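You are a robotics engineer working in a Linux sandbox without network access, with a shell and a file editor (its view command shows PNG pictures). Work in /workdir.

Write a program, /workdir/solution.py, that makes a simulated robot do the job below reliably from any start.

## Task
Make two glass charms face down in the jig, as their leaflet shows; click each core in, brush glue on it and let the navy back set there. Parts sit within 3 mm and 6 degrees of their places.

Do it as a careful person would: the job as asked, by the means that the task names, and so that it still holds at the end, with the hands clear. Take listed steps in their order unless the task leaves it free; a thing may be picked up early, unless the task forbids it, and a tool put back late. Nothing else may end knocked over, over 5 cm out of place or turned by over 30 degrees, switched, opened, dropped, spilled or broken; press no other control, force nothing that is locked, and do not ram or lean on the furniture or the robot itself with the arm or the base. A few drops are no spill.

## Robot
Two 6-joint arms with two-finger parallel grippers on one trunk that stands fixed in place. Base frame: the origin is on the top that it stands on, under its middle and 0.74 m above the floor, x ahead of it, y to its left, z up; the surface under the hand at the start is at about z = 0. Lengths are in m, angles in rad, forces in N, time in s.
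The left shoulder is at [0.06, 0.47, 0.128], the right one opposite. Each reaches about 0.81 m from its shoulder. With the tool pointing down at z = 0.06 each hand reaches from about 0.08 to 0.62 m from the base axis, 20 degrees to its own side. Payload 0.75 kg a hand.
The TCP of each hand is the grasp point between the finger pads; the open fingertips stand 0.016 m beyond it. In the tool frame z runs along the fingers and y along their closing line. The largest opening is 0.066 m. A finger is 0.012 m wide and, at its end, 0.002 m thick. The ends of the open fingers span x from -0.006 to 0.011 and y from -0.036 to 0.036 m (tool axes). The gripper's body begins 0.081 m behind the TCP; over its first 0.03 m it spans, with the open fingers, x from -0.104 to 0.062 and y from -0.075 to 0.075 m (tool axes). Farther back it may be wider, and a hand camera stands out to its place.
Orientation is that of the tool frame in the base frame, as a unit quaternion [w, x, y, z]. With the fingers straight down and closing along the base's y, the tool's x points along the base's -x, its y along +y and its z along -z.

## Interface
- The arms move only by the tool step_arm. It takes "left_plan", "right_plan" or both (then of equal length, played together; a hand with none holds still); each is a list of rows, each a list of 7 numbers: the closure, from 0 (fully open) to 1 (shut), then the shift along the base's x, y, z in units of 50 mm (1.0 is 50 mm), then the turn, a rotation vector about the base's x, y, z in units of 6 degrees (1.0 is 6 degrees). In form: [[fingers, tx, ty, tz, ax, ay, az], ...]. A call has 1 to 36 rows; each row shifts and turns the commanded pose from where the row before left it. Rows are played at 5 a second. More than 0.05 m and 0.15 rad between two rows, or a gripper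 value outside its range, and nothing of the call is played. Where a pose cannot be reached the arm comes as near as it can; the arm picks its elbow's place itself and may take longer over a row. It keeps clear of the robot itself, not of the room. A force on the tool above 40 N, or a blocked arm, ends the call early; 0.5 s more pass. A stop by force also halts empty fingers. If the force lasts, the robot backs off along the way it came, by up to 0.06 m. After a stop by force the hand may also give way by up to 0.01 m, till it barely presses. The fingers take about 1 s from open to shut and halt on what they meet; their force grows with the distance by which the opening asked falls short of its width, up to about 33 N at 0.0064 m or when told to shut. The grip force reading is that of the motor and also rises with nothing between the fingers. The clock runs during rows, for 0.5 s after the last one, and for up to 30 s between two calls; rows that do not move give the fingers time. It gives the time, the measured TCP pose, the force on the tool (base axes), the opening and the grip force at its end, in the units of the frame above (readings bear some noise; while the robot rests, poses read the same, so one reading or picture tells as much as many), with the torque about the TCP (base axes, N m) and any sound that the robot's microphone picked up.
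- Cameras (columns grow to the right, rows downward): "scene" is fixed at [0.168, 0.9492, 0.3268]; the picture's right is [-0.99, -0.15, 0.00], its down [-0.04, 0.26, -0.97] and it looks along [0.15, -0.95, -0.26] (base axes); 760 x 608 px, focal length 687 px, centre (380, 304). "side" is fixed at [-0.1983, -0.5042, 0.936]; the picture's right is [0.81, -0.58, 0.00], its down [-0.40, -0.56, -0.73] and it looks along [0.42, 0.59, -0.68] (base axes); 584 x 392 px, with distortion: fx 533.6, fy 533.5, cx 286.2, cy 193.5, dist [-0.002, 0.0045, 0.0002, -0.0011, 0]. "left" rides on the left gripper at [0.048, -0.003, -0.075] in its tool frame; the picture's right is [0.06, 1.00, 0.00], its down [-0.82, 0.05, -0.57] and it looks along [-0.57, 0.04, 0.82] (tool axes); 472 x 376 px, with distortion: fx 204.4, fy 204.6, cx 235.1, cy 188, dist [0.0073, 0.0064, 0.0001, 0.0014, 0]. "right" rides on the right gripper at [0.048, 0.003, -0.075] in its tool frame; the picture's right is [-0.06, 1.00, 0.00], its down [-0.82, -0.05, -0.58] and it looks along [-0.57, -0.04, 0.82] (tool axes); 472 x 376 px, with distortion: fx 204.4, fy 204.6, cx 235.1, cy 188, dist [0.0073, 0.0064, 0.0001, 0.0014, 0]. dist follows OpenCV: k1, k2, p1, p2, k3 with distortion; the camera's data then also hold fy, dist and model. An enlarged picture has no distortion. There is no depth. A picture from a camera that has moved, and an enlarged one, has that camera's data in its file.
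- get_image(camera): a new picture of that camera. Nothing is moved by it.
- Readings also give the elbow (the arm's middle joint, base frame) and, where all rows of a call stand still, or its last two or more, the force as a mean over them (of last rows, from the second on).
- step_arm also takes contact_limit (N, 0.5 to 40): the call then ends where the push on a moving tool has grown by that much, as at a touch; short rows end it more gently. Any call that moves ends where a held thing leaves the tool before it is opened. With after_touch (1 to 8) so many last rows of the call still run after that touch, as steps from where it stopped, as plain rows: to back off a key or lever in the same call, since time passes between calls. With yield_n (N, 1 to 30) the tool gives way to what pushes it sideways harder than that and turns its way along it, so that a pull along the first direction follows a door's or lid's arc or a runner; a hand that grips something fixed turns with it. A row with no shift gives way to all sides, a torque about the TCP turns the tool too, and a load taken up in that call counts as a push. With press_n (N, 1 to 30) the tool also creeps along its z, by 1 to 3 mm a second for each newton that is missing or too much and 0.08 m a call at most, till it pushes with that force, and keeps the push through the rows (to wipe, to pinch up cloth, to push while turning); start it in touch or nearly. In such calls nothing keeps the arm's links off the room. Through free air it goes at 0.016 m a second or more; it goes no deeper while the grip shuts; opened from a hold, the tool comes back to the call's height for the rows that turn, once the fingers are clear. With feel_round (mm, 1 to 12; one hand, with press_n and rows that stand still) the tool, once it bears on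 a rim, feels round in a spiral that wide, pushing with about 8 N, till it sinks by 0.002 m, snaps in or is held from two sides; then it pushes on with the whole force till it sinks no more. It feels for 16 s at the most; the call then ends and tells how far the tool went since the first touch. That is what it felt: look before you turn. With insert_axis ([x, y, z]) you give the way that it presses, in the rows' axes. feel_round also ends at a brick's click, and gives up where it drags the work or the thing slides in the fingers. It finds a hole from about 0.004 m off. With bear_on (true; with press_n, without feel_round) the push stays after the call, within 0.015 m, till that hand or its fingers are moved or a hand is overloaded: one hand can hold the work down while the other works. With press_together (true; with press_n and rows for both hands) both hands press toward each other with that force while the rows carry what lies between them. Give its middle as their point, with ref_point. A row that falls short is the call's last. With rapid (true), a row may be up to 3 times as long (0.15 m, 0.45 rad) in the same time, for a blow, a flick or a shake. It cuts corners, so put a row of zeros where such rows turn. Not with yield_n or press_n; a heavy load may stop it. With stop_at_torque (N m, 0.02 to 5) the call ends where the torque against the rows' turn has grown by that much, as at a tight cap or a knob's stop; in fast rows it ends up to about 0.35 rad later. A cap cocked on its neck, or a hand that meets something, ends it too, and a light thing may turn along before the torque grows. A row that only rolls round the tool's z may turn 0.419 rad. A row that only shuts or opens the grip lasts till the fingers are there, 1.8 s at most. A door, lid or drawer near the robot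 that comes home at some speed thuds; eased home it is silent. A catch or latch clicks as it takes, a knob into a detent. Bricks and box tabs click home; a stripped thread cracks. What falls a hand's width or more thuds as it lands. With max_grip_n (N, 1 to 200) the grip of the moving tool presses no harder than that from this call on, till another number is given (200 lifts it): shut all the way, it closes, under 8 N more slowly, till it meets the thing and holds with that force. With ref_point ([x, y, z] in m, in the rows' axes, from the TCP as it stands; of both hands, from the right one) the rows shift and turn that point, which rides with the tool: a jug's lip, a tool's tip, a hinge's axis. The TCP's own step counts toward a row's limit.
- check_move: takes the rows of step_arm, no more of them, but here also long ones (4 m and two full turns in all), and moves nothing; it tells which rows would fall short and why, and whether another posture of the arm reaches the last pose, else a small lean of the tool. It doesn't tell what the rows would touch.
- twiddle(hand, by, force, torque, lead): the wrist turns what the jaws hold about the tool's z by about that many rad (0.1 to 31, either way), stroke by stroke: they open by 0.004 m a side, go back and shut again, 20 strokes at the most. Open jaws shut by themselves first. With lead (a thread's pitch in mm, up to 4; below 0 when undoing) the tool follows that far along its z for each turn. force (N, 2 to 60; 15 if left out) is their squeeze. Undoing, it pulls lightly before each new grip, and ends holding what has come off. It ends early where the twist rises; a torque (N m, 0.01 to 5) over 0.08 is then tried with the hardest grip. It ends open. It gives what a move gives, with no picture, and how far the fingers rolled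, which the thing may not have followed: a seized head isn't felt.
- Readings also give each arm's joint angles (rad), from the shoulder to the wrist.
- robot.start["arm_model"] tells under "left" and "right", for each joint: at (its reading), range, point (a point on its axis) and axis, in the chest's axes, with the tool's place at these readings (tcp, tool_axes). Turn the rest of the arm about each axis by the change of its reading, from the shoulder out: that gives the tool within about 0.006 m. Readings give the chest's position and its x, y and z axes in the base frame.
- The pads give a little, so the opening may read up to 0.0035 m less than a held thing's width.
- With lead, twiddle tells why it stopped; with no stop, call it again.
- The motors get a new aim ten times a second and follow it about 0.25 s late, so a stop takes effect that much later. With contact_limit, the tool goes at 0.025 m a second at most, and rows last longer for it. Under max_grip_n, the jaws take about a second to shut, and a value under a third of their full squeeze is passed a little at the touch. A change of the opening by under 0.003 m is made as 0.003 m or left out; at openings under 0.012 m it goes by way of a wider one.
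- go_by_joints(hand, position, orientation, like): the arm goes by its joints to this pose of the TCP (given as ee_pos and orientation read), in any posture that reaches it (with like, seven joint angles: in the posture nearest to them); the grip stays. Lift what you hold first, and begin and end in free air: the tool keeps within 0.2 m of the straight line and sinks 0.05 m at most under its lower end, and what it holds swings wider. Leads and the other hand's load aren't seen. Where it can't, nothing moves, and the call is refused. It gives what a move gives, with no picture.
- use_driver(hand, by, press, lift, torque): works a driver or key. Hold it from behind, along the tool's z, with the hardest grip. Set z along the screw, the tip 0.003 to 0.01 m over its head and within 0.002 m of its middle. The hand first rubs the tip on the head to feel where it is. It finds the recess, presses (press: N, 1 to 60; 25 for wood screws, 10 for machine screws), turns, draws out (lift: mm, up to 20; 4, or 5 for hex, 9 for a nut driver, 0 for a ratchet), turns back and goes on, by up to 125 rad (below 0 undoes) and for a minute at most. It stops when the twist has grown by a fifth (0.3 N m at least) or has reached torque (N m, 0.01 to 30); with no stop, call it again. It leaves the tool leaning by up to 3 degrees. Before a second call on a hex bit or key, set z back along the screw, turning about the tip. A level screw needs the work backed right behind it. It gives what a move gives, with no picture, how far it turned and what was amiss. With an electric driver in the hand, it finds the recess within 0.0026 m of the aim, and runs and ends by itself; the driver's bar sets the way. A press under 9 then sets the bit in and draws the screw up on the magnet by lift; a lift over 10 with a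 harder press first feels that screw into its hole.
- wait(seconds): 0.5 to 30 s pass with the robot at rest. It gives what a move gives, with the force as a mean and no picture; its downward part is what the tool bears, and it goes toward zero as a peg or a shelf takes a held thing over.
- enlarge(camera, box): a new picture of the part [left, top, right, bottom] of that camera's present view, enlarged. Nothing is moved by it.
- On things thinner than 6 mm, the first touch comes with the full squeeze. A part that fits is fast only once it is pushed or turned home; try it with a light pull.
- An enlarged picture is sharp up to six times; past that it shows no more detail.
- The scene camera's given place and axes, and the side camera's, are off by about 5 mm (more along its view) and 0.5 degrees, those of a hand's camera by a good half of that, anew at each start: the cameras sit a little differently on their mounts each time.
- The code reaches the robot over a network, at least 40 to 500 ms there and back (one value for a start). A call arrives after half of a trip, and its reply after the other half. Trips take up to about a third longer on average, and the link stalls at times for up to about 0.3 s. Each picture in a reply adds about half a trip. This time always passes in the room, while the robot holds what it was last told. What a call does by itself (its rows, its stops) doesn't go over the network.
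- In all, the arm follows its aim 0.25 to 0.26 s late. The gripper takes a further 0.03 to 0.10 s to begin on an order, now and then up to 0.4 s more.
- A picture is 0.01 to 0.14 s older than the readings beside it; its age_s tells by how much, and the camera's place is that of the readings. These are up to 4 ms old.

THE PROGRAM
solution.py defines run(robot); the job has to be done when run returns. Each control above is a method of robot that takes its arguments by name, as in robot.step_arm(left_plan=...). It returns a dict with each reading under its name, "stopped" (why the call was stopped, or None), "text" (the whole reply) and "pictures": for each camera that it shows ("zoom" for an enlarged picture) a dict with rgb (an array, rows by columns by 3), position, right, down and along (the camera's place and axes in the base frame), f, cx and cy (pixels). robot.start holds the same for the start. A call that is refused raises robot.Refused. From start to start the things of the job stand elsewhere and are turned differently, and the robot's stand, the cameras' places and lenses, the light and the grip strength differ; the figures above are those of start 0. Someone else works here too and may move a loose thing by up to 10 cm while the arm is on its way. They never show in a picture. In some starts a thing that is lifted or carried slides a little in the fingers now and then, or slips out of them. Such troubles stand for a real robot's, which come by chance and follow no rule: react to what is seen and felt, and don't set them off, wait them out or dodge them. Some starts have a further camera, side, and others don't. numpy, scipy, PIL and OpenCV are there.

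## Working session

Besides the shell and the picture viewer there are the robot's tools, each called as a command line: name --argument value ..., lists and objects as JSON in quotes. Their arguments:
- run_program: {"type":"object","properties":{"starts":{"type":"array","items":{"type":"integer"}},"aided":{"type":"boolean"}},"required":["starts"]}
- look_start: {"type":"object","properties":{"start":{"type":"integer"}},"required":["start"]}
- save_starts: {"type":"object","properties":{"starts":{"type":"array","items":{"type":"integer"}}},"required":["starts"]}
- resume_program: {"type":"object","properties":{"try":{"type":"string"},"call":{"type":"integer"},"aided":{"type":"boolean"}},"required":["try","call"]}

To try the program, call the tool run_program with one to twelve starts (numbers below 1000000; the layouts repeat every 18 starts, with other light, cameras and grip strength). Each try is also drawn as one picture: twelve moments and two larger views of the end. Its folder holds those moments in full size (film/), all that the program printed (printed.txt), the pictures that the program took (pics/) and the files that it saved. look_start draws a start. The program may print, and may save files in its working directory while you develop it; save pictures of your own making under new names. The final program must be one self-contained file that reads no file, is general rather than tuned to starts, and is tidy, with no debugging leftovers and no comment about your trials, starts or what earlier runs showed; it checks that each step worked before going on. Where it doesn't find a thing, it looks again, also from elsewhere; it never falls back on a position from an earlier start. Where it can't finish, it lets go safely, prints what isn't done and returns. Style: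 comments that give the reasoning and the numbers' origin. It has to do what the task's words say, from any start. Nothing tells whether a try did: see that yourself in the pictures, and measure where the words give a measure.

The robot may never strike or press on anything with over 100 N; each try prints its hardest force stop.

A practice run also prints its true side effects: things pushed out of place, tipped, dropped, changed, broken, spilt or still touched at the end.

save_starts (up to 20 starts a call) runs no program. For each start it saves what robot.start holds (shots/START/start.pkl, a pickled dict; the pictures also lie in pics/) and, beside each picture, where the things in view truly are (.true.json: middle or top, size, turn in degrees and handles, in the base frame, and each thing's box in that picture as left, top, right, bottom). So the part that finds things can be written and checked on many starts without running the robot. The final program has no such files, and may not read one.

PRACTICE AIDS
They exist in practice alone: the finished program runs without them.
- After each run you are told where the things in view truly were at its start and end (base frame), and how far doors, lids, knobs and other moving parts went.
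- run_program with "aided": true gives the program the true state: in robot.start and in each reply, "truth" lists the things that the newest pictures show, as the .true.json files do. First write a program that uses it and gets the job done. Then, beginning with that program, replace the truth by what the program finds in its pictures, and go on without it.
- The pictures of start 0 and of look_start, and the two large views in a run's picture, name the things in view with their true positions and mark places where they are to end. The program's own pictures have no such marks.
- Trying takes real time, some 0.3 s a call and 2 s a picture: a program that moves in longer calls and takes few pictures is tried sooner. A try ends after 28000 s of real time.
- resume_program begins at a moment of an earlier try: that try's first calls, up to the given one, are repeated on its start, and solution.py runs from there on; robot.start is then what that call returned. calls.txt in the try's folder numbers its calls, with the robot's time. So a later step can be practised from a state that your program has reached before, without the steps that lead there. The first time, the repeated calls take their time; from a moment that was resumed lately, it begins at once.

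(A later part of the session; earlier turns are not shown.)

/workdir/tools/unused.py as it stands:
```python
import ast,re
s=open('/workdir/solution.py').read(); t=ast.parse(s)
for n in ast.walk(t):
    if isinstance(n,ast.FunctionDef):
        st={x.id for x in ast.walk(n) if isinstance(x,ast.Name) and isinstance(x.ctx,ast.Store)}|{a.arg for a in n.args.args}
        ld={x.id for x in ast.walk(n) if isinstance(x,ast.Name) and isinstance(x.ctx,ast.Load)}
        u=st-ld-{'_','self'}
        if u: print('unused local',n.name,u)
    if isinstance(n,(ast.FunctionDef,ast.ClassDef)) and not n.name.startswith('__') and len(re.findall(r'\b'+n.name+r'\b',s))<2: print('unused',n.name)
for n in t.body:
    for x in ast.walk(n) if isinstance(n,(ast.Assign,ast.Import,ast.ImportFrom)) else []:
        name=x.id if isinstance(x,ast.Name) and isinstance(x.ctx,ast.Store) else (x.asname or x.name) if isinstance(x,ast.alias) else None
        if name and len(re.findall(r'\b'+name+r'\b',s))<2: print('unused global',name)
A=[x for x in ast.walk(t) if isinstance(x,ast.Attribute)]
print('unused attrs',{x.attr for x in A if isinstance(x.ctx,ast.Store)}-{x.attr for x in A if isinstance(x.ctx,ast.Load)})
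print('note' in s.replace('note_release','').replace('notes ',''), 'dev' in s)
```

```bash
cd /workdir && ls && ls runs | tail -15 && cat fin.sh && cat mk.sh && wc -l src/*.py
```

```text
__pycache__
exp
fin.sh
mk.sh
pics
runs
shots
solution.py
src
src_bak1
src_bak2
src_bak3
src_old
start0
tools
view
074_start52
075_start52
076_start51
077_start54
077_start55
077_start56
077_start57
077_start58
077_start59
077_start60
077_start61
077_start62
077_start63
077_start64
077_start65
#!/bin/bash
# the final program: the sources without their development lines
cd /workdir; cat src/[0-8]*.py | grep -v '# dev$' > solution.py; python -m py_compile solution.py && echo built $(wc -l < solution.py) lines
awk 'length>120{print "long",NR,length}' solution.py | tr '\n' ' '; python tools/unused.py
#!/bin/bash
# usage: mk.sh exp/file.py   -> solution.py = src + dev wrapper + experiment
cd /workdir; cat src/[1-8]*.py tools/dev.py "$@" > solution.py; python -m py_compile solution.py && echo built
    10 src/00_doc.py
   380 src/10_core.py
   226 src/20_shapes.py
   233 src/30_find.py
   177 src/40_arm.py
   117 src/50_room.py
   362 src/60_bench.py
   703 src/70_job.py
     4 src/80_run.py
  2212 total
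```

```bash
cd /workdir && cat src/40_arm.py
```

```text
# ---------------------------------------------------------------- the arm

class Trouble(Exception):
    """Something went otherwise than planned."""


class Dropped(Trouble):
    """The held thing has left the fingers."""


class Lost(Trouble):
    """A trouble that trying again won't mend."""


class Missing(Trouble):
    """A thing isn't where it was last seen."""


def read_pose(reply, hand):
    return Pose(Rotation.from_quat(np.roll(reply[hand + "_orientation"], -1)).as_matrix(),
                reply[hand + "_ee_pos"])


class Arm:
    """The left arm. The poses that go in and out are true ones, not the motors' readings."""
    OPEN = 66 * MM
    GRID = 0.1 * MM      # the commanded position is kept to this step, so rows are whole steps

    def __init__(self, robot):
        self.robot, self.model, self.closure = robot, Model(robot.start), 0.0
        self.chain, self.snaps = self.model.chain, 0
        # What each joint loses when it turns round (rad); a first figure that each lift corrects.
        self.slack = np.array([0, 27, 15, 0, 7, 0]) * 1e-3
        self.take(robot.start)

    def take(self, reply):
        self.reply, self.gap = reply, reply["left_finger_gap"]
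        self.snaps += "snap" in str(reply.get("heard"))
        self.q = self.chain.refined(read_pose(reply, "left"),
                                    np.array(reply["left_joint angles"])[self.chain.used])

    @property
    def hand(self):
        return self.model.hand(self.q)

    def outward(self, point):
        """The heading from the shoulder to a point."""
        away = point - self.chain.points[0]
        return np.arctan2(away[1], away[0])

    def angles(self, goal, elbow=0.55):
        """The readings that belong to a pose with the elbow up, or None if it is out of reach.

        A nearly straight elbow or wrist can't set the hand finely and makes the force reading wild.
        """
        heading = self.outward(goal.p)
        roll = np.arctan2(-goal.R[0, 1], goal.R[1, 1]) - heading
        q = self.chain.inverse(self.model.foot.inverse() @ goal, [-heading, 0.2, 1.5, 0, 1.4, wrap(roll)])
        if q is None:
            return None
        q = wrap(q - self.model.offsets)
        in_range = (q > self.chain.low + 0.08).all() and (q < self.chain.high - 0.08).all()
        return q if in_range and q[2] > elbow and q[4] > 0.25 else None

    def play(self, poses, turning=True, **options):
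        """Rows that lead from the first of these commanded poses through the others."""
        places = np.round(np.array([pose.p - poses[0].p for pose in poses]) / self.GRID) * self.GRID
        rows = [[self.closure, *(shift / (50 * MM)), *(turning * turn_between(a.R, b.R) / (6 * DEG))]
                for shift, a, b in zip(np.diff(places, axis=0), poses, poses[1:])]
        for first in range(0, len(rows), 36):
            try:
                self.take(self.robot.step_arm(left_plan=np.array(rows[first:first + 36]).tolist(), **options))
            except self.robot.Refused as refusal:
                raise Trouble(f"a move was refused: {refusal}")
            if "left the tool" in (self.reply["stopped"] or ""):
                raise Dropped("the held thing has left the fingers")
            if "meet the robot's body" in self.reply["text"]:
                raise Trouble("the arm would meet the robot's body")
            if self.reply["stopped"]:
                return False
        return True

    def shift(self, *legs, **options):
        """Moves without turning; each leg is a shift and the number of rows for it."""
        steps = [np.zeros(3)] + [np.asarray(by) / rows for by, rows in legs for _ in range(rows)]
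        return self.play([Pose(p=p) for p in np.cumsum(steps, 0)], False, **options)

    def follow(self, way):
        """Goes through these joint angles, in rows of some 35 mm and 0.125 rad at most."""
        poses = [self.chain.forward(way[0])]
        for a, b in zip(way, way[1:]):
            fine = [self.chain.forward(q) for q in np.linspace(a, b, 9)]
            rows = 8 * max(max(np.linalg.norm(v.p - u.p) / 0.035, np.linalg.norm(turn_between(u.R, v.R)) / 0.125)
                           for u, v in zip(fine, fine[1:]))
            poses += [self.chain.forward(q) for q in np.linspace(a, b, int(rows) + 2)[1:]]
        if not self.play(poses):
            raise Trouble("the arm was stopped on its way: " + str(self.reply["stopped"]))
        if np.linalg.norm(self.chain.forward(self.q).p - poses[-1].p) > 0.05:
            raise Trouble("the arm fell short")

    def open(self, gap=OPEN, rows=3):
        self.closure = 1 - gap / self.OPEN
        self.shift((np.zeros(3), rows))

    def shut(self, force):
        self.closure = 1.0
        self.shift((np.zeros(3), 1), max_grip_n=force)

    def look(self, point=None, width=None):
        """A picture: the whole of it, or so wide a stretch around a point."""
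        if point is None:
            reply = self.robot.get_image(camera="left")
        else:
            whole = self.robot.start["pictures"]["left"]
            size = np.array(np.shape(whole["rgb"])[1::-1], float)
            local = self.model.camera(self.q).inverse() @ point
            box = size * np.clip(whole["f"] * width / local[2] / size[1], 1 / 6, 1)
            middle = [whole["cx"], whole["cy"]] + whole["f"] * local[:2] / local[2]
            corner = np.clip(middle - box / 2, 0, size - box)
            reply = self.robot.enlarge(camera="left", box=np.r_[corner, corner + box].tolist())
        return View(next(iter(reply["pictures"].values())), self.model, self.q, self.gap)

    def come_down(self, by):
        """Shifts by this much, ending in a slow, slanted descent.

        The joints stick anywhere within some millimetres of their command. Coming from the
        same side each time, with every joint still moving, they stop within about 0.4 mm.
        """
        sideways = unit(np.cross(Z, self.hand.p - self.chain.points[0]))
        run_up = 20 * MM * Z + 7 * MM * sideways
        last = 3 * MM * unit(run_up)
        if not self.shift((by + run_up, 2), (last - run_up, 3), (-last, 12), (np.zeros(3), 3)):
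            raise Trouble("the hand met something: " + str(self.reply["stopped"]))

    def settle(self, point, place, within):
        """Brings a point of the hand down to a place, as often as it takes; returns the last miss."""
        # The first descent can end 5 mm low, so it stops well above.
        self.come_down(place + 7 * MM * Z - self.hand @ point)
        free = self.reply["left_contact_force"][2]
        for attempt in range(15):
            # Later misses are mostly scatter, so they are only partly made up for.
            self.come_down((place - self.hand @ point) * (1 if attempt < 2 else 0.6))
            miss = place - self.hand @ point
            if np.linalg.norm(miss / within) < min(1.1 + 0.1 * attempt, 1.6):
                return miss
            # In free air this reading scatters by 2 N.
            if miss[2] < -1.5 * MM and self.reply["left_contact_force"][2] > free + 7:
                raise Trouble("the hand rests on something")
        raise Trouble("the hand doesn't come to rest at its place")

    def depart(self, by):
        """Goes straight by this much after a descent.

        Left alone, the wrist would start before the stickier shoulder and elbow and drag the
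        fingertips 5 mm off the line. So each joint that turns round first takes up its slack,
        the shoulder with a little to spare: by itself it lifts nearly straight.
        Returns what each joint has lost.
        """
        start, q = self.chain.forward(self.q), self.q
        way = [q]
        for share in np.linspace(0, 1, 2 + int(np.linalg.norm(by) / (6 * MM)))[1:]:
            step = self.chain.inverse(start.shifted(share * by), way[-1])
            if step is None:
                break
            way.append(step)
        sense = np.sign(way[-1] - q)
        falling = np.sign(self.chain.inverse(start.shifted(-MM * Z), q) - q)
        slack = sense * (sense != falling) * (self.slack + [0, 0.004, 0, 0, 0, 0])
        way = [q, q + slack / 2] + [step + slack for step in way]
        if not self.play([self.chain.forward(step) for step in way]):
            raise Trouble("the hand was held back: " + str(self.reply["stopped"]))
        return (way[-1] - self.q) * sense

    def rise(self, by):
        self.slack += 0.3 * (np.clip(self.depart(by * Z), self.slack / 2, self.slack * 1.5) - self.slack)
```

```bash
cd /workdir && sed -n 1,360p src/70_job.py
```

```text
# ---------------------------------------------------------------- the job

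class Grasp:
    """How a part is taken: the tool's pose in the part's frame, and the opening to come with.

    The pads' lowest corner reaches `depth` below the part's top.
    """

    def __init__(self, part, yaw, lean, depth, gap):
        R, over = pointing(yaw, lean), max(depth - part.height / 2, min(depth, 2 * MM) / 2)
        self.point, self.gap = grip_point(lean, over), gap
        self.tool = Pose(R, (part.height - depth + over) * Z - R @ self.point)


class Job(Bench):
    """The leaflet's steps."""

    def __init__(self, robot):
        super().__init__(robot)
        self.taken_at = None      # the hand's pose when it took what it holds
        self.let_go_at = None     # where the last part left the fingers
        self.flaws = []           # what went wrong for good, but doesn't hinder the other steps
        self.swing = 0            # how far the preferred heading of the hand is turned (degrees)

    def steps(self):
        """Each step is done for both charms before the next, as on the leaflet."""
        steps = [("finding the things", self.prepare)]
        for part in (BEZEL, GLASS, PICTURE, CORE, BACK):
            if part is BACK:
                steps += [(f"gluing the {SIDE_NAMES[side]} core", self.glue, side) for side in SIDES]
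                steps.append(("putting the brush back", self.return_brush))
            for side in SIDES:
                steps.append((f"laying the {SIDE_NAMES[side]} {part.name}", self.add, part, side))
                if part is CORE:
                    steps.append((f"clicking the {SIDE_NAMES[side]} core in", self.click, side))
        return steps + [("letting the glue set", self.let_set)]

    def carry_out(self):
        steps = self.steps()
        try:
            while steps:
                self.persist(*steps[0][1:])
                steps.pop(0)
                note("state", self)  # dev
            print(f"Not done: {'; '.join(self.flaws)}." if self.flaws else "Done: both charms are made.")
        except Trouble as trouble:
            print(f"Not done, because {trouble}: {', '.join(step[0] for step in steps)}.")
            self.give_up()

    def give_up(self):
        """Puts what is held back where it came from, and gets the hand out of the way."""
        arm = self.arm
        try:
            if self.brush:
                self.persist(self.return_brush)
            elif self.held:
                self.hover(self.taken_at.shifted(HOVER * Z))
                arm.come_down(self.taken_at.p + 1 * MM * Z - arm.hand.p)
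        except Trouble as trouble:
            print(f"What is held can't be put back: {trouble}.")
        for move in (lambda: arm.open(min(arm.gap + 8 * MM, arm.OPEN), 1), lambda: arm.rise(0.1)):
            try:
                move()
            except Trouble as trouble:
                print(f"On leaving, {trouble}.")

    def persist(self, step, *arguments):
        """Does a step; after a trouble it finds its bearings again and starts the step anew."""
        trouble = None
        # Each further attempt prefers another heading, so that it doesn't fail in the same way.
        for self.swing in (0, 0, 35, -35, 0, 60, -60, 0, 20):
            try:
                if trouble:
                    self.recover(trouble)
                return step(*arguments)
            except Lost:
                raise
            except Trouble as error:
                trouble = error
                print(f"Trouble: {trouble}.")
                note("trouble", self)  # dev
                if isinstance(trouble, Dropped):
                    self.brush = None
                    if self.held:
                        self.note_release()
        raise trouble

    def note_release(self):
        """What has left the fingers near its nest counts as laid till a look shows otherwise."""
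        (part, side), held = self.held
        pose, self.held = self.arm.hand @ held, None
        self.let_go_at = flat(*pose.p[:2], 0, pose.yaw)
        if np.linalg.norm((pose.p - self.nest(side).p)[:2]) < 0.07:
            self.stacks[side].append(part)
            self.unsure.discard((part, side))
        else:
            self.lying[part, side] = self.let_go_at

    def recover(self, trouble):
        if not (self.held or self.brush) and self.arm.closure == 1:
            self.arm.open(min(self.arm.gap + 8 * MM, self.arm.OPEN), 1)
        if self.arm.hand.p[2] < 0.07:
            self.arm.rise(HOVER)
        if isinstance(trouble, Missing):
            self.find_boards_again()

    # -------- taking a part

    def choose(self, part, side, pose):
        """The easiest grasp that works both where the part lies and over its nest, or None."""
        there = self.obstacles(but=(part, side))
        if clearance(there, (pose @ part.points) + 2 * MM * Z) < 0.5 * MM:
            return None     # it lies under something
        # The fingers come down aslant, and a touch is enough to tip a disc off its stand.
        here = self.obstacles(but=(part, side), spare=6)
        depths, spare_height = [part.height / 2 + 2 * MM], 0
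        if part is BEZEL:
            here.append(Block(pose @ flat(31 * MM, 0, 0), (5, 0), 7, 8))    # its tab
            depths = [5 * MM, 3.5 * MM]
        elif part not in CARDS:
            # It is thick enough to be pinched off a bare top, with the fingertips nearly touching that.
            depths, spare_height = depths + [0.75 * part.height], 1.5 * MM
        width, nest = 2 * part.radius, self.nest(side)
        for elbow in (0.9, 0.7):
            for level_depth in depths:
                for yaw, lean in self.orientations(nest.p, self.swing):
                    # Leaning pads end in a corner, off which a thin disc would roll.
                    depth = level_depth + 4 * MM * abs(np.sin(lean)) * (part is not BEZEL)
                    place = nest.shifted((2 * MM if part is BEZEL else BEZEL_HEIGHT + 1 * MM + depth - part.height) * Z)
                    grasp = Grasp(part, yaw - nest.yaw, lean, depth, width + 7 * MM)
                    pick = pose.shifted(spare_height * Z) @ grasp.tool
                    if (self.possible(pick, grasp.gap, here, 1.5 * MM, elbow)
                            and self.possible(place @ grasp.tool, width + 6 * MM, there, 0.7 * MM, elbow)):
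                        # Where there is room, the fingers come with a wider opening.
                        grasp.gap += 6 * MM * self.possible(pick, grasp.gap + 6 * MM, here, 1.5 * MM, elbow)
                        return grasp
        return None

    def fingertip_pose(self, places, obstacles, margin):
        """An orientation in which the shut fingers can get to all these places, or None."""
        for yaw, lean in self.orientations(places[0]):
            R = pointing(yaw, lean)
            tip = grip_point(lean, 0) if lean else FINGERTIPS
            if all(self.possible(Pose(R, place - R @ tip), 0, obstacles, margin) for place in places):
                return R, tip
        return None

    def pulls(self, side):
        """Ways to draw a bezel to a free place, the roomiest and shortest first: the fingertips' places and its end."""
        pose, fixtures, obstacles = self.lying[BEZEL, side], self.fixtures(), self.obstacles(but=(BEZEL, side))
        start, ring, found = self.ground(pose.p), BEZEL_RADIUS * spokes(24), []
        for distance, direction, beside in product(np.arange(25, 101, 15) * MM, spokes(32), (0, -5 * MM, 5 * MM)):
            line = start + beside * np.cross(Z, direction)
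            end = flat(*(line + distance * direction), pose.yaw)
            # The round bezel slides off what it only grazes. It has to end on the same level.
            swept = np.linspace(start + 5 * MM * direction, end.p, 8)[:, None] + ring + 10 * MM * Z
            graze = max(1 * MM - clearance(fixtures, swept), 0)
            if graze > 4 * MM or max(clearance(fixtures, point) for point in end @ (0.6 * ring[::3])) > 1 * MM:
                continue
            # The fingers cross the bezel's hole before they meet its wall, at half its height.
            way = np.linspace(line, end.p + 14 * MM * direction, int(distance / (7 * MM)) + 3) + 4 * MM * Z
            # Its tab swings on the way, and nothing may be lifted along with it afterwards.
            room = clearance(obstacles, end @ (BEZEL.points * [1, 1, 0] + 12 * MM * Z))
            tight = max(12 * MM - room, 0) + max(15 * MM - clearance(obstacles, way + 11 * MM * Z), 0)
            if clearance(obstacles, end @ (BEZEL.points * [1.1, 1.1, 0.5] + 4 * MM * Z)) > 2 * MM:
                found.append((distance + 2 * abs(beside) + 10 * graze + 10 * tight, way, end))
        return [pull[1:] for pull in sorted(found, key=lambda pull: pull[0])]

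    def pull_clear(self, side):
        """Draws a bezel that can't be taken where it lies to a free place, with the shut fingertips inside it."""
        arm, obstacles = self.arm, self.obstacles(but=(BEZEL, side))
        for way, end in self.pulls(side):
            tool = self.fingertip_pose(way, obstacles, 3.5 * MM) or self.fingertip_pose(way, obstacles, 1.5 * MM)
            if tool and self.choose(BEZEL, side, end):
                break
        else:
            raise Lost(f"the {SIDE_NAMES[side]} bezel can't be reached")
        (R, tip), direction = tool, unit(way[-1] - way[0])
        print("  pull", way[0] * 1e3, way[-1] * 1e3, "lean", round(180 - Pose(R).slant / DEG), "yaw", round(np.arctan2(-R[0, 1], R[1, 1]) / DEG))  # dev
        arm.shut(10)
        self.hover(Pose(R, way[0] + HOVER * Z - R @ tip))
        arm.settle(tip, way[0], np.array([1.5, 1.5, 1]) * MM)
        self.unsure.add((BEZEL, side))
        arm.depart(way[1] - arm.hand @ tip)
        print("   at", (arm.hand @ tip - way[1]) * 1e3)  # dev
        # Short legs, each from where the last one truly ended, keep the fingertips off the ground.
        for place in way[2:]:
            arm.shift((place - arm.hand @ tip, 3))
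            print("   at", (arm.hand @ tip - place) * 1e3)  # dev
        self.lying[BEZEL, side] = end.shifted((arm.hand @ tip - way[-1]) * [1, 1, 0])
        arm.shift((-8 * MM * direction, 2))
        arm.rise(HOVER)
        self.find_boards_again()     # a board is easily drawn along

    def slide(self, start, way, obstacles=None, gap=18 * MM):
        """Sets the fingertips lightly on a disc's top and leads it through these shifts.

        Set apart by a gap, they keep it from turning. Returns the shift that was made.
        """
        arm, start = self.arm, start + 3 * MM * Z
        tool = self.fingertip_pose([start, *(start + way)], obstacles or self.obstacles(), 1 * MM)
        if tool is None:
            raise Lost("there is no room to slide a disc")
        R, tip = tool
        arm.open(gap, 5)
        self.hover(Pose(R, start + 20 * MM * Z - R @ tip))
        arm.settle(tip, start, np.ones(3) * 1.2 * MM)
        arm.shift((np.zeros(3), 14), press_n=3)
        first, ordered = arm.hand, np.zeros(3)
        print("  slide from", (arm.hand @ tip - start) * 1e3, "by", way[-1] * 1e3)  # dev
        # The joints first give by some millimetres, so it goes on till the readings show the move.
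        for by, share in [(by, 1) for by in way[:-1]] + [(way[-1], 0.8)] * 8:
            left = (by - (arm.hand @ tip - first @ tip)) * [1, 1, 0]
            if left @ unit(by) > 0.7 * MM or np.linalg.norm(left) > 2 * MM:
                twist = turn_between(arm.hand.R, first.R)[2]
                shares = np.linspace(0, share, 5 + int(np.linalg.norm(left) / 0.01 + abs(twist) / 0.1))
                arm.play([flat(*(s * left), s * twist) for s in shares], press_n=3)
                ordered += share * left
                print("   slid", (arm.hand @ tip - first @ tip - by) * 1e3, round(turn_between(first.R, arm.hand.R)[2] / DEG, 1))  # dev
        moved = (arm.hand @ tip - first @ tip) * [1, 1, 0]
        # What the joints gave is taken back, or the hand would spring on as it lifts.
        arm.shift((moved - ordered, 4), press_n=3)
        print("   back by", (moved - ordered) * 1e3, "now", (arm.hand @ tip - first @ tip - moved) * 1e3)  # dev
        arm.rise(HOVER)
        return moved

    def draw_off(self, disc, side):
        """Draws a leaning disc off what it leans on, or back onto the board whose edge it has tipped over."""
        pose, obstacles = self.lying[disc, side], self.obstacles(but=(disc, side))
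        downhill = unit(pose.R[:, 2] * [1, 1, 0])
        high, low = (self.ground(pose.p + sense * disc.radius * downhill)[2] for sense in (-1, 1))
        top, rim = pose.p + (disc.height + 2 * MM) * Z, disc.radius * spokes(24) + 2 * MM * Z
        self.unsure.add((disc, side))
        if high > low:
            raised = top + 12 * MM * (np.sin(pose.slant) * Z - downhill)
            moved = self.slide(raised, np.array([-25 * MM * downhill]), obstacles, gap=0)
        else:
            ways = [turn(angle * DEG * Z) @ downhill * length * MM
                    for angle, length in ((0, 18), (45, 25), (-45, 25), (90, 40), (-90, 40))]
            by = next((by for by in ways if clearance(obstacles, self.ground(pose.p + by) + rim) > 0), ways[0])
            moved = self.slide(top + 5 * MM * downhill, np.array([by]), obstacles)
        self.lying[disc, side] = pose.shifted(moved)

    def sight(self, part, side, tool, width=0.08, doubt=spread(2.5, 0.7, 0.7)):
        """Hovers over the tool's pose for a part and looks where the part lies exactly."""
        guess = self.lying[part, side]
        if self.arm.closure:
            self.arm.open(rows=2)
        self.hover(tool.shifted(HOVER * Z))
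        view = self.arm.look(guess.p, width)
        fit = Fit([view], self.looks(part, side).outline, guess, doubt)
        note("fits", fit)  # dev
        print(part.name, side, (fit.pose.p - guess.p) * 1e3, round(fit.support, 2), "yaw", round(np.arctan2(-tool.R[0, 1], tool.R[1, 1]) / DEG), "lean", round(-np.arcsin(tool.R[2, 0]) / DEG))  # dev
        self.unsure.add((part, side))
        if fit.support < 0.68:
            raise Trouble(f"the {SIDE_NAMES[side]} {part.name} isn't where it was")
        self.lying[part, side] = self.rested(part, fit.pose, view)
        return view, self.lying[part, side]

    def grip(self, part, side, narrower=0):
        """Shuts the fingers on a part and lifts it. The pads give by about 1 mm."""
        arm = self.arm
        arm.shut(part.force)
        if not -3 * MM - narrower < arm.gap - 2 * part.radius < 1 * MM:
            raise Trouble(f"the fingers didn't close on the {part.name}")
        held = arm.hand.inverse() @ self.lying.pop((part, side))
        held.p[1] = 0       # the fingers centre it
        self.held, self.taken_at = ((part, side), held), arm.hand
        arm.rise(HOVER)

    def fetch(self, part, side):
        for _ in range(5):
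            if (part, side) in self.unsure:
                self.search(part, side)
            pose = self.lying[part, side]
            grasp = self.choose(part, side, pose)
            if grasp:
                break
            # What lies flat can be drawn elsewhere only over a board or over the table.
            low = clearance(self.fixed()[1:], pose.p * [1, 1, 0] + 5 * MM * Z) > 0
            if part is BEZEL and low:
                self.pull_clear(side)
            elif part is not BEZEL and pose.slant > 8 * DEG:
                self.draw_off(part, side)
            elif part in CARDS and low:
                return self.fetch_over_edge(part, side)
        else:
            raise Lost(f"the {SIDE_NAMES[side]} {part.name} can't be taken where it lies")
        view, pose = self.sight(part, side, self.lying[part, side] @ grasp.tool)
        if part is BACK and self.flowers is None and (part, side) not in self.flipped:
            self.flowers = read_print(view, pose)
        self.arm.open(grasp.gap, 1)
        self.arm.settle(grasp.point, pose @ grasp.tool @ grasp.point, np.array([1, 1, 0.6]) * MM)
        note("pick", pose @ grasp.tool @ grasp.point - self.arm.hand @ grasp.point)  # dev
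        self.grip(part, side)

    def fetch_over_edge(self, part, side):
        """A card can't be pinched off a bare top, so it is slid part way over the top's edge.

        With its middle 2.8 mm inside, the fingers pass just outside the edge and hold it some
        4 mm beside its widest place. From 7 mm on they would squeeze it out.
        """
        arm, key = self.arm, (part, side)
        pose, gap, inside = self.lying[key], 2 * part.radius + 9 * MM, 2.8 * MM
        start = self.ground(pose.p)
        pinch = Pose(pointing(np.pi, 0), np.array([-6.8, 0, -3]) * MM) @ Pose(p=-FINGERTIPS)
        ledges, obstacles = self.find_ledges(start), self.obstacles(but=key)
        # On a board it passes under the other discs; on the table it may have to shove a board aside.
        firm, beside_fingers = (self.fixtures(), obstacles) if start[2] else (self.fixed(), self.fixed())
        routes = Routes(start, part.radius, firm, obstacles)
        for ledge in sorted(ledges, key=lambda ledge: routes.effort(ledge @ (15 * MM * X))):
            over_nest = self.nest(side) @ flat(*ledge @ (inside * X), pose.yaw).inverse() @ ledge @ pinch
            if self.possible(ledge @ pinch, gap, obstacles, 0.3 * MM, 0.6) and arm.angles(over_nest) is not None:
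                break
        else:
            raise Lost(f"the {SIDE_NAMES[side]} {part.name} can't be taken where it lies")
        way = routes.way(ledge @ (15 * MM * X)) - start
        self.unsure.add(key)
        for attempt in range(6):
            # The fingertips press on the half that stays on the top.
            moved = self.slide(pose @ (part.height * Z) + 7 * MM * ledge.R[:, 0], way, beside_fingers)
            self.lying[key] = flat(*(pose.p + moved)[:2], start[2], pose.yaw)
            if attempt == 0 and not start[2]:
                self.find_boards_again()
            view, pose = self.sight(part, side, ledge @ Pose(p=10 * MM * X) @ pinch, 0.11, spread(5, 0.7, 0.3))
            beside_card = ledge @ Pose(p=(ledge.inverse() @ pose.p) * Y)
            edge = Fit([view], ledge_outline(BOARD_BORDER if start[2] else TABLE_BORDER), beside_card,
                       np.array([2 * MM, 1e-6, 1e-6, 1e-6, 1e-6, 1 * DEG]), ledge.R)
            note("fits", edge)  # dev
            if edge.support < 0.6:
                raise Trouble("the edge isn't seen clearly")
            ledge = edge.pose
            way = np.array([ledge @ (inside * X) - pose.p]) * [1, 1, 0]
            print("  edge", (ledge.inverse() @ pose.p) * 1e3, round(edge.support, 2))  # dev
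            if 0 < (ledge.inverse() @ pose.p)[0] < inside + 1 * MM:
                break
        else:
            raise Trouble(f"the {part.name} doesn't come to lie over the edge")
        self.lying[key] = flat(*pose.p[:2], start[2], pose.yaw)
        arm.open(gap, 1)
        miss = arm.settle(FINGERTIPS, ledge @ pinch @ FINGERTIPS + 5 * MM * Z, np.array([0.55, 0.55, 1]) * MM)
        arm.shift(((miss[2] - 4.5 * MM) * Z, 8))
        note("pick", miss)  # dev
        self.grip(part, side, 3 * MM)

    # -------- turning it over, after a fall

    def bring(self, R, place):
        """Brings the held disc's middle down to a place; returns that middle in the tool frame."""
        (disc, _), held = self.held
        middle = held @ (disc.height / 2 * Z)
        self.hover(Pose(R, place + HOVER * Z - R @ middle))
        self.arm.settle(middle, place, np.ones(3) * 1.5 * MM)
        return middle

    def let_go(self):
        """Leaves the held disc where it is, to be looked at afresh."""
        key, held = self.held
```

```bash
cd /workdir && sed -n 360,703p src/70_job.py
```

```text
        key, held = self.held
        pose = self.arm.hand @ held
        self.arm.open(2 * key[0].radius + 7 * MM, 1)
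        self.held, self.lying[key] = None, flat(*pose.p, pose.yaw)
        self.unsure.add(key)
        self.arm.rise(HOVER)

    def put_on_stand(self, disc, side):
        """The stand presses the disc level between the pads."""
        stand, obstacles, grip = self.stand(disc, side), self.obstacles(), self.held[1].inverse()
        for yaw, _ in self.orientations(stand.p):
            tool = flat(*stand.p, yaw + np.pi - grip.yaw) @ grip
            if self.possible(tool, 2 * disc.radius + 7 * MM, obstacles, 1 * MM):
                break
        else:
            raise Lost(f"the {disc.name} can't be put on its stand")
        self.bring(tool.R, stand.p + 14 * MM * Z)
        self.arm.shift((-12 * MM * Z, 10))
        self.let_go()

    def turn_over(self, disc, side):
        """The table's edge swings the disc round between the pads: by 50 degrees from below, then from the side."""
        arm, (edge,) = self.arm, self.find_ledges(np.zeros(3))
        # It only swings when it is held by the middle of the pads, and for that it has to lie on its stand.
        if not self.on_stand(disc, side):
            self.fetch(disc, side)
            self.put_on_stand(disc, side)
        self.fetch(disc, side)
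        inward = edge.R[:, 0]
        self.bring(pointing(edge.yaw + np.pi, 0), edge @ (np.array([-12, 0, 10]) * MM))
        arm.shift((-15 * MM * Z, 10), (2 * MM * inward - 12 * MM * Z, 10))
        arm.shift((-15 * MM * inward, 3), (60 * MM * Z, 3))
        middle = self.bring(pointing(edge.yaw, 0), edge @ (np.array([-24, 0, 9]) * MM))
        arm.depart(6 * MM * inward)
        for ahead in range(-12, 43, 6):
            arm.shift((edge @ (np.array([ahead, 0, 9]) * MM) - arm.hand @ middle, 3))
        self.held = ((disc, side), arm.hand.inverse() @ flat(*arm.hand @ middle, 0))
        # Only on a flat top does a glass show which side is up.
        if disc is GLASS:
            return self.let_go()
        arm.rise(HOVER)
        self.put_on_stand(disc, side)

    def fetch_right_side_up(self, part, side):
        for _ in range(3):
            if (part, side) in self.unsure:
                self.search(part, side)
            if (part, side) not in self.flipped:
                return self.fetch(part, side)
            self.turn_over(part, side)
        raise Lost(f"the {SIDE_NAMES[side]} {part.name} stays upside down")

    # -------- laying it

    def fit_held(self, view):
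        """Finds the held part in a picture. It can slide and rock between the pads, but not across them."""
        (part, _), held = self.held
        hand = self.arm.hand
        fit, wide = (Fit([view], part.outline, hand @ held, np.array(
            [slide * MM, 0.15 * MM, 0.7 * slide * MM, 0.3 * DEG, rock * DEG, 1e-6]), hand.R, part.contrast)
            for slide, rock in ((1.2, 2), (4, 10)))
        if wide.support > fit.support + 0.1:
            fit = wide
        note("held", ((hand.inverse() @ fit.pose).p - held.p), turn_between(held.R, hand.R.T @ fit.pose.R), fit.support)  # dev
        note("fits", fit)  # dev
        if fit.support < 0.4:
            raise Trouble(f"the {part.name} isn't seen between the fingers")
        return fit

    def sight_nest(self, view, side):
        """Where a picture shows a nest, or the bezel on it. This takes out the arm's last errors."""
        jig = Fit([view], lambda eye: jig_outline(eye, not self.stacks[side]), self.jig, spread(0.8, 0.6, 0))
        if jig.support < 0.4:
            note("fits", jig)  # dev
            raise Trouble("the jig isn't seen clearly")
        nest = self.nest(side, jig.pose)
        if not self.stacks[side]:
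            return nest
        bezel = Fit([view], rim_outline, nest, spread(0.6, 0, 0))
        note("nest", jig.pose.p - self.jig.p, jig.support, nest.inverse() @ bezel.pose.p, bezel.support)  # dev
        return bezel.pose

    def aim(self, part, side):
        """Hovers beside the nest, where one picture shows both it and the held part."""
        arm, nest, doubtful = self.arm, self.nest(side), []
        # Each further look has something else behind the part.
        for beside in np.array([0, 15, -15]) * MM:
            tool = nest @ self.held[1].inverse()
            ahead = unit(tool.R[:, 0] * [-1, -1, 0])
            self.hover(tool.shifted(40 * MM * Z + 30 * MM * ahead + beside * np.cross(Z, ahead)))
            view = arm.look(nest @ (20 * MM * Z) + 12 * MM * ahead, 0.1)
            fit, place = self.fit_held(view), self.sight_nest(view, side)
            # What is seen through the glass can pass for its edge, so one poor fit isn't believed.
            if fit.support < (0.77 if part is GLASS else 0.65):
                doubtful.append(arm.hand.inverse() @ fit.pose)
                continue
            # A round thing can roll a little as the fingers close. A bezel's tab needs a wider picture.
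            pose = self.find_turn(part, [arm.look(fit.pose.p, 0.1) if part is BEZEL else view], fit.pose, 20)
            if pose is None or arm.angles(nest @ pose.inverse() @ arm.hand) is None:
                pose = fit.pose
            if part is BEZEL: note("pic")  # dev
            if part in (BEZEL, BACK): print("  tab", round(wrap(pose.yaw - fit.pose.yaw) / DEG))  # dev
            self.held = ((part, side), arm.hand.inverse() @ pose)
            if np.linalg.norm(turn_between(pose.R, place.R)) < 3 * DEG:
                break
        if len(doubtful) == 3:
            self.held = ((part, side), Pose(self.held[1].R, np.median([pose.p for pose in doubtful], 0)))
        return place

    def lay(self, part, side):
        arm, place = self.arm, self.aim(part, side)
        middle = self.held[1].p
        if part is BEZEL:
            # It is centred just over the pins and then lowered between them.
            arm.settle(middle, place.p + 6.5 * MM * Z, np.array([0.55, 0.55, 1]) * MM)
            arm.shift((-4 * MM * Z, 8))
        else:
            # The fingertips stay just over the bezel, whose mouth catches a disc within 1.1 mm.
            # The back lies on top and has more play; it should not swing about over the glue for long.
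            within = {GLASS: 0.35, BACK: 0.8}.get(part, 0.45)
            under = -((finger_points(arm.gap) - middle) @ arm.hand.R[2]).min()
            arm.settle(middle, place.p + (BEZEL_HEIGHT + 1.8 * MM + max(under, 0)) * Z,
                       np.array([within, within, 1]) * MM)
        note("lay", place.p - arm.hand @ middle)  # dev
        arm.open(2 * part.radius + 7 * MM, 1)
        self.note_release()
        arm.rise(HOVER)

    def take_back(self, part, side, why):
        """Counts a part that was taken to be in place as a loose one again."""
        self.stacks[side].pop()
        self.lying[part, side] = self.let_go_at
        self.unsure.add((part, side))
        raise Trouble(f"the {SIDE_NAMES[side]} {part.name} {why}")

    def inspect_bezel(self, side):
        nest = self.nest(side)
        view = self.look_at(nest.p + 5 * MM * Z, 0.09)
        fit = Fit([view], BEZEL.outline, nest, spread(1.5, 1, 3))
        note("fits", fit)  # dev
        pose = self.find_turn(BEZEL, [view], fit.pose)
        note("inspect", "bezel", side, fit.pose.R, fit.pose.p, wrap((pose or nest).yaw - nest.yaw), fit.support)  # dev
        print("   bezel at", (nest.inverse() @ fit.pose.p) * 1e3, round(fit.pose.slant / DEG))  # dev
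        # Resting on a pin it would slant by 8 degrees.
        if fit.support < 0.65 or pose is None or pose.slant > 4.5 * DEG or np.linalg.norm(pose.p - nest.p) > 3 * MM:
            self.take_back(BEZEL, side, "isn't down between the pins")
        if abs(wrap(pose.yaw - nest.yaw)) > 3.5 * DEG:
            self.take_back(BEZEL, side, "lies askew")

    def straighten(self, side, pose):
        """Turns a bezel between its pins, with all that lies in it."""
        arm, grasp = self.arm, self.choose(BEZEL, side, pose)
        if grasp is None:
            raise Lost(f"the {SIDE_NAMES[side]} bezel can't be turned")
        self.hover((pose @ grasp.tool).shifted(HOVER * Z))
        arm.open(grasp.gap, 1)
        arm.settle(grasp.point, pose @ grasp.tool @ grasp.point, np.array([1, 1, 0.6]) * MM)
        arm.shut(BEZEL.force)
        twist = wrap(self.jig.yaw - pose.yaw)
        arm.play([pose @ flat(0, 0, 0, angle) @ pose.inverse() @ arm.hand for angle in np.linspace(0, twist, 6)])
        arm.open(grasp.gap, 1)
        arm.rise(HOVER)

    def draw_in(self, disc, pose, off):
        """Draws a disc that hangs on the bezel's rim on against the far wall, so that it drops in."""
        outward = unit(off)
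        way = np.array([-off - 3.2 * MM * outward])
        if disc is GLASS:
            # Its low edge is caught in the bezel's hole; pressing on the raised edge levers that out.
            raised = (pose.p + (disc.radius - 1 * MM) * outward) * [1, 1, 0] + (NEST_TOP + 17 * MM) * Z
            self.slide(raised, way, gap=0)
        else:
            self.slide(pose @ (disc.height * Z) + 2.5 * MM * outward * (pose.slant > 2 * DEG), way)

    def inspect_disc(self, disc, side):
        """Looks whether a disc lies level in the bezel's middle, and the bezel still straight."""
        view = self.look_at(self.nest(side).p + 5 * MM * Z, 0.09)
        bezel = self.sight_nest(view, side)
        pose = fit_in_bezel(view, disc, bezel)
        pose = pose and self.find_turn(disc, [view], pose)
        if pose is None:
            self.take_back(disc, side, "isn't in the bezel")
        off, twist = (pose.p - bezel.p) * [1, 1, 0], abs(wrap(bezel.yaw - pose.yaw))
        note("inspect", disc.name, side, bezel.R, bezel.p, twist * (disc is BACK), 0)  # dev
        print("   disc at", off * 1e3, round(pose.slant / DEG))  # dev
        if disc is BACK:
            # The glue holds it at once, so it can only be measured against the task's limits.
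            if np.linalg.norm(off) > 3 * MM or twist > 6 * DEG:
                self.flaws.append(f"the {SIDE_NAMES[side]} back has stuck {np.linalg.norm(off) / MM:.1f} mm "
                                  f"and {twist / DEG:.0f} degrees off its place")
        elif pose.slant > 2 * DEG or np.linalg.norm(off) > 1.5 * MM:     # the bezel leaves 1.1 mm of play
            self.draw_in(disc, pose, off)
            raise Trouble(f"the {SIDE_NAMES[side]} {disc.name} didn't lie right")
        # What falls on a bezel or is slid over it can turn it.
        tab = self.find_turn(BEZEL, [view], bezel, 25)
        print("   tab", tab and round(wrap(tab.yaw - bezel.yaw) / DEG))  # dev
        if tab and abs(wrap(tab.yaw - bezel.yaw)) > 4.5 * DEG:
            self.straighten(side, tab)
            raise Trouble(f"the {SIDE_NAMES[side]} bezel lay askew")

    def add(self, part, side):
        if part not in self.stacks[side]:
            if self.held and (part, side) in self.flipped:
                self.put_on_stand(part, side)
            if not self.held:
                self.fetch_right_side_up(part, side)
            self.lay(part, side)
        if part is BEZEL:
            self.inspect_bezel(side)
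        else:
            self.inspect_disc(part, side)

    def click(self, side):
        """Presses the core's middle with the shut fingers, harder and harder, till it snaps in."""
        arm, top = self.arm, self.nest(side) @ ((CORE.seat + CORE.height) * Z)
        R, tip = self.fingertip_pose([top + 2 * MM * Z], self.obstacles(), 1 * MM)
        arm.shut(30)
        self.hover(Pose(R, top + 20 * MM * Z - R @ tip))
        arm.settle(tip, top + 2 * MM * Z, np.ones(3) * 1.5 * MM)
        snaps = arm.snaps
        for force in (5, 10, 18, 24, 30):
            arm.shift((np.zeros(3), 5), press_n=force)
            if arm.snaps > snaps:
                break
        print("  click", force, (arm.hand @ tip - top) * 1e3)  # dev
        arm.shift((50 * MM * Z, 4))
        if arm.snaps == snaps:
            raise Trouble(f"the {SIDE_NAMES[side]} core didn't click")

    # -------- the glue

    def sight_holder(self, width):
        guess = self.boards[-1] @ BRUSH_ON_BOARD
        view = self.arm.look(guess @ (55 * MM * Z), width)
        holder = Fit([view], holder_outline, guess, spread(2.5, 0.5, 0.2))
        print("  holder", (holder.pose.p - guess.p) * 1e3, round(holder.support, 2))  # dev
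        if holder.support < 0.55:
            note("fits", holder)  # dev
            raise Missing("the brush's holder isn't where it was")
        return view, holder.pose

    def sight_standing_brush(self):
        view, holder = self.sight_holder(0.135)
        brush = Fit([view], standing_brush_outline, holder, spread(0.7, 0.3, 2))
        note("fits", brush)  # dev
        print("  standing", round(brush.support, 2), round(brush.pose.slant / DEG))  # dev
        if brush.support < 0.55:
            raise Trouble("the brush isn't in its holder")
        return brush.pose

    def take_brush(self):
        """The brush is held like a pen, at 30 degrees to the fingers, so that the camera sees its tip."""
        arm, holder = self.arm, self.boards[-1] @ BRUSH_ON_BOARD
        R = pointing(arm.outward(holder.p), 30 * DEG)
        point, ahead = np.array([3, 0, 4]) * MM, unit(R[:, 2] * [1, 1, 0])
        arm.open(50 * MM, 2)
        self.hover(Pose(R, holder @ (95 * MM * Z) - R @ point - 40 * MM * ahead))
        brush = self.sight_standing_brush()
        arm.shift((40 * MM * ahead, 4))
        arm.settle(point, brush @ (BRUSH_GRIP * Z), np.ones(3) * 1.5 * MM)
        arm.shut(20)
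        if not -3 * MM < arm.gap - 2 * BRUSH_RADIUS < 1 * MM:
            raise Trouble("the fingers didn't close on the brush")
        self.brush, self.taken_at = arm.hand.inverse() @ brush, arm.hand
        self.brush.p[1] = 0
        arm.rise(50 * MM)

    def fit_brush(self, view):
        """Finds the held brush in a picture: it can slide along itself and rock between the pads."""
        hand, grip = self.arm.hand, Pose(p=BRUSH_GRIP * Z)
        guess = hand @ self.brush @ grip
        along = guess.R[:, 2]
        across = unit(np.cross(hand.R[:, 1], along))
        axes = np.stack([across, np.cross(along, across), along], 1)
        for slide, rock in ((1.5, 2), (5, 8)):
            fit = Fit([view], lambda eye: held_brush_outline(grip @ eye).placed(grip.inverse()), guess,
                      np.array([0.3 * slide * MM, 0.15 * MM, slide * MM, 0.3 * DEG, rock * DEG, 1e-6]), axes)
            if fit.support > 0.7:
                break
        new = hand.inverse() @ fit.pose @ grip.inverse()
        print("  brush tip moved", (new @ (BRUSH_TIP * Z) - self.brush @ (BRUSH_TIP * Z)) * 1e3, round(fit.support, 2))  # dev
        note("fits", fit)  # dev
        if fit.support < 0.5:
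            raise Trouble("the brush isn't seen between the fingers")
        self.brush = new

    def glue(self, side):
        """Three strokes across the core, well inside its edge; the glue shows as white on gold."""
        if self.brush is None:
            self.take_brush()
        arm, core = self.arm, self.nest(side) @ (BACK.seat * Z)
        heading = arm.outward(core)
        away, sideways, _ = turn(Z * heading).T
        R = pointing(heading, 27 * DEG)
        above = Pose(R, core + 22 * MM * Z - R @ (self.brush @ (BRUSH_TIP * Z)))
        self.hover(above)
        before = arm.look(core + 18 * MM * Z, 0.11)
        self.fit_brush(before)
        tip, core = self.brush @ (BRUSH_TIP * Z), self.sight_nest(before, side) @ (BACK.seat * Z)
        # Sideways strokes take the first joint only, so the tip keeps its height.
        for offset, length in ((7.5, 13), (0, 19), (-7.5, 13)):
            # The glue takes from 3 mm away, so it begins before the stroke does, and the tip is
            # brought into line well above.
            start = core + (offset * away + (length / 2 - 2) * sideways) * MM
            arm.settle(tip, start + 13 * MM * Z, np.array([2.5, 2.5, 3]) * MM)
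            arm.settle(tip, start + 1 * MM * Z, np.array([2, 2, 1]) * MM)
            arm.shift((-length * MM * sideways, 10))
            note("stroke", arm.hand @ tip - core)  # dev
            arm.rise(15 * MM)
        self.hover(above)
        after = arm.look(core + 18 * MM * Z, 0.11)
        note("pic")  # dev
        face = core + np.sqrt(np.linspace(0.02, 1, 30))[:, None, None] * 15 * MM * spokes(60)
        paler = tones_at(before, face)[0][..., 2] - tones_at(after, face)[0][..., 2] > 0.15
        print("  glued", round(paler.mean(), 2))  # dev
        if paler.mean() < 0.05:
            raise Trouble(f"no glue is seen on the {SIDE_NAMES[side]} core")

    def return_brush(self):
        arm, holder = self.arm, self.boards[-1] @ BRUSH_ON_BOARD
        if self.brush:
            R = pointing(arm.outward(holder.p), 30 * DEG)
            for _ in range(3):
                upright = np.cross(R @ self.brush.R[:, 2], Z)
                R = turn(upright) @ R
                self.hover(Pose(R, holder @ ((HOLDER_TOP + 12 * MM) * Z) - R @ (self.brush @ (BRUSH_TIP * Z))))
                view, holder = self.sight_holder(0.14)
                self.fit_brush(view)
                if (arm.hand @ self.brush).slant < 4 * DEG:
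                    break
            # The thin end goes in freely; the handle's shoulder has 1.4 mm of play in the hole.
            shoulder = self.brush @ (40 * MM * Z)
            miss = arm.settle(shoulder, holder @ ((HOLDER_TOP + 4 * MM) * Z), np.array([0.8, 0.8, 2]) * MM)
            arm.shift(((miss[2] - 7 * MM) * Z, 10))
            arm.open(50 * MM, 1)
            self.brush = None
            arm.shift((20 * MM * Z - 45 * MM * unit(arm.hand.R[:, 2] * [1, 1, 0]), 5))
        self.sight_standing_brush()

    def let_set(self):
        """The hand goes well clear, and the glue gets 90 s; it holds firmly after some 20 s."""
        self.go(Pose(pointing(0, 0), self.jig.p + [-0.05, 0.05, 0.2]))
        for _ in range(3):
            self.robot.wait(seconds=30)
```

```bash
cd /workdir && cat runs/077_start54/printed.txt; tail -60 runs/077_start54/calls.txt; ls runs/077_start54
```

```text
Trouble: the hand doesn't come to rest at its place.
Trouble: the hand doesn't come to rest at its place.
Trouble: the hand doesn't come to rest at its place.
Trouble: the hand doesn't come to rest at its place.
Trouble: the hand doesn't come to rest at its place.
Trouble: the hand doesn't come to rest at its place.
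Trouble: the hand doesn't come to rest at its place.
Trouble: the hand doesn't come to rest at its place.
Trouble: the hand doesn't come to rest at its place.
Not done, because the hand doesn't come to rest at its place: gluing the left core, gluing the right core, putting the brush back, laying the left back, laying the right back, letting the glue set.
407 846.8 s step_arm
408 847.6 s step_arm
409 848.4 s step_arm
410 849.3 s step_arm
411 850.1 s step_arm
412 850.9 s step_arm
413 851.7 s step_arm
414 852.5 s step_arm
415 853.3 s step_arm
416 854.1 s step_arm
417 855.1 s step_arm
418 855.9 s step_arm
419 860.5 s step_arm
420 861.5 s step_arm
421 862.4 s step_arm
422 863.2 s step_arm
423 864.2 s step_arm
424 865.2 s step_arm
425 869.9 s step_arm
426 870.0 s enlarge
427 871.2 s step_arm
428 872.0 s step_arm
429 872.8 s step_arm
430 873.6 s step_arm
431 874.4 s step_arm
432 875.2 s step_arm
433 876.0 s step_arm
434 876.9 s step_arm
435 877.7 s step_arm
436 878.5 s step_arm
437 879.3 s step_arm
438 880.1 s step_arm
439 880.9 s step_arm
440 881.8 s step_arm
441 882.6 s step_arm
442 883.4 s step_arm
443 884.2 s step_arm
444 885.2 s step_arm
445 886.2 s step_arm
446 890.8 s step_arm
447 890.9 s enlarge
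448 892.2 s step_arm
449 893.0 s step_arm
450 893.8 s step_arm
451 894.6 s step_arm
452 895.4 s step_arm
453 896.2 s step_arm
454 897.0 s step_arm
455 897.8 s step_arm
456 898.6 s step_arm
457 899.4 s step_arm
458 900.2 s step_arm
459 901.0 s step_arm
460 901.8 s step_arm
461 902.6 s step_arm
462 903.4 s step_arm
463 904.2 s step_arm
464 905.0 s step_arm
465 905.8 s step_arm
466 906.8 s step_arm
calls.txt
film
film.png
pics
printed.txt
solution.py
```

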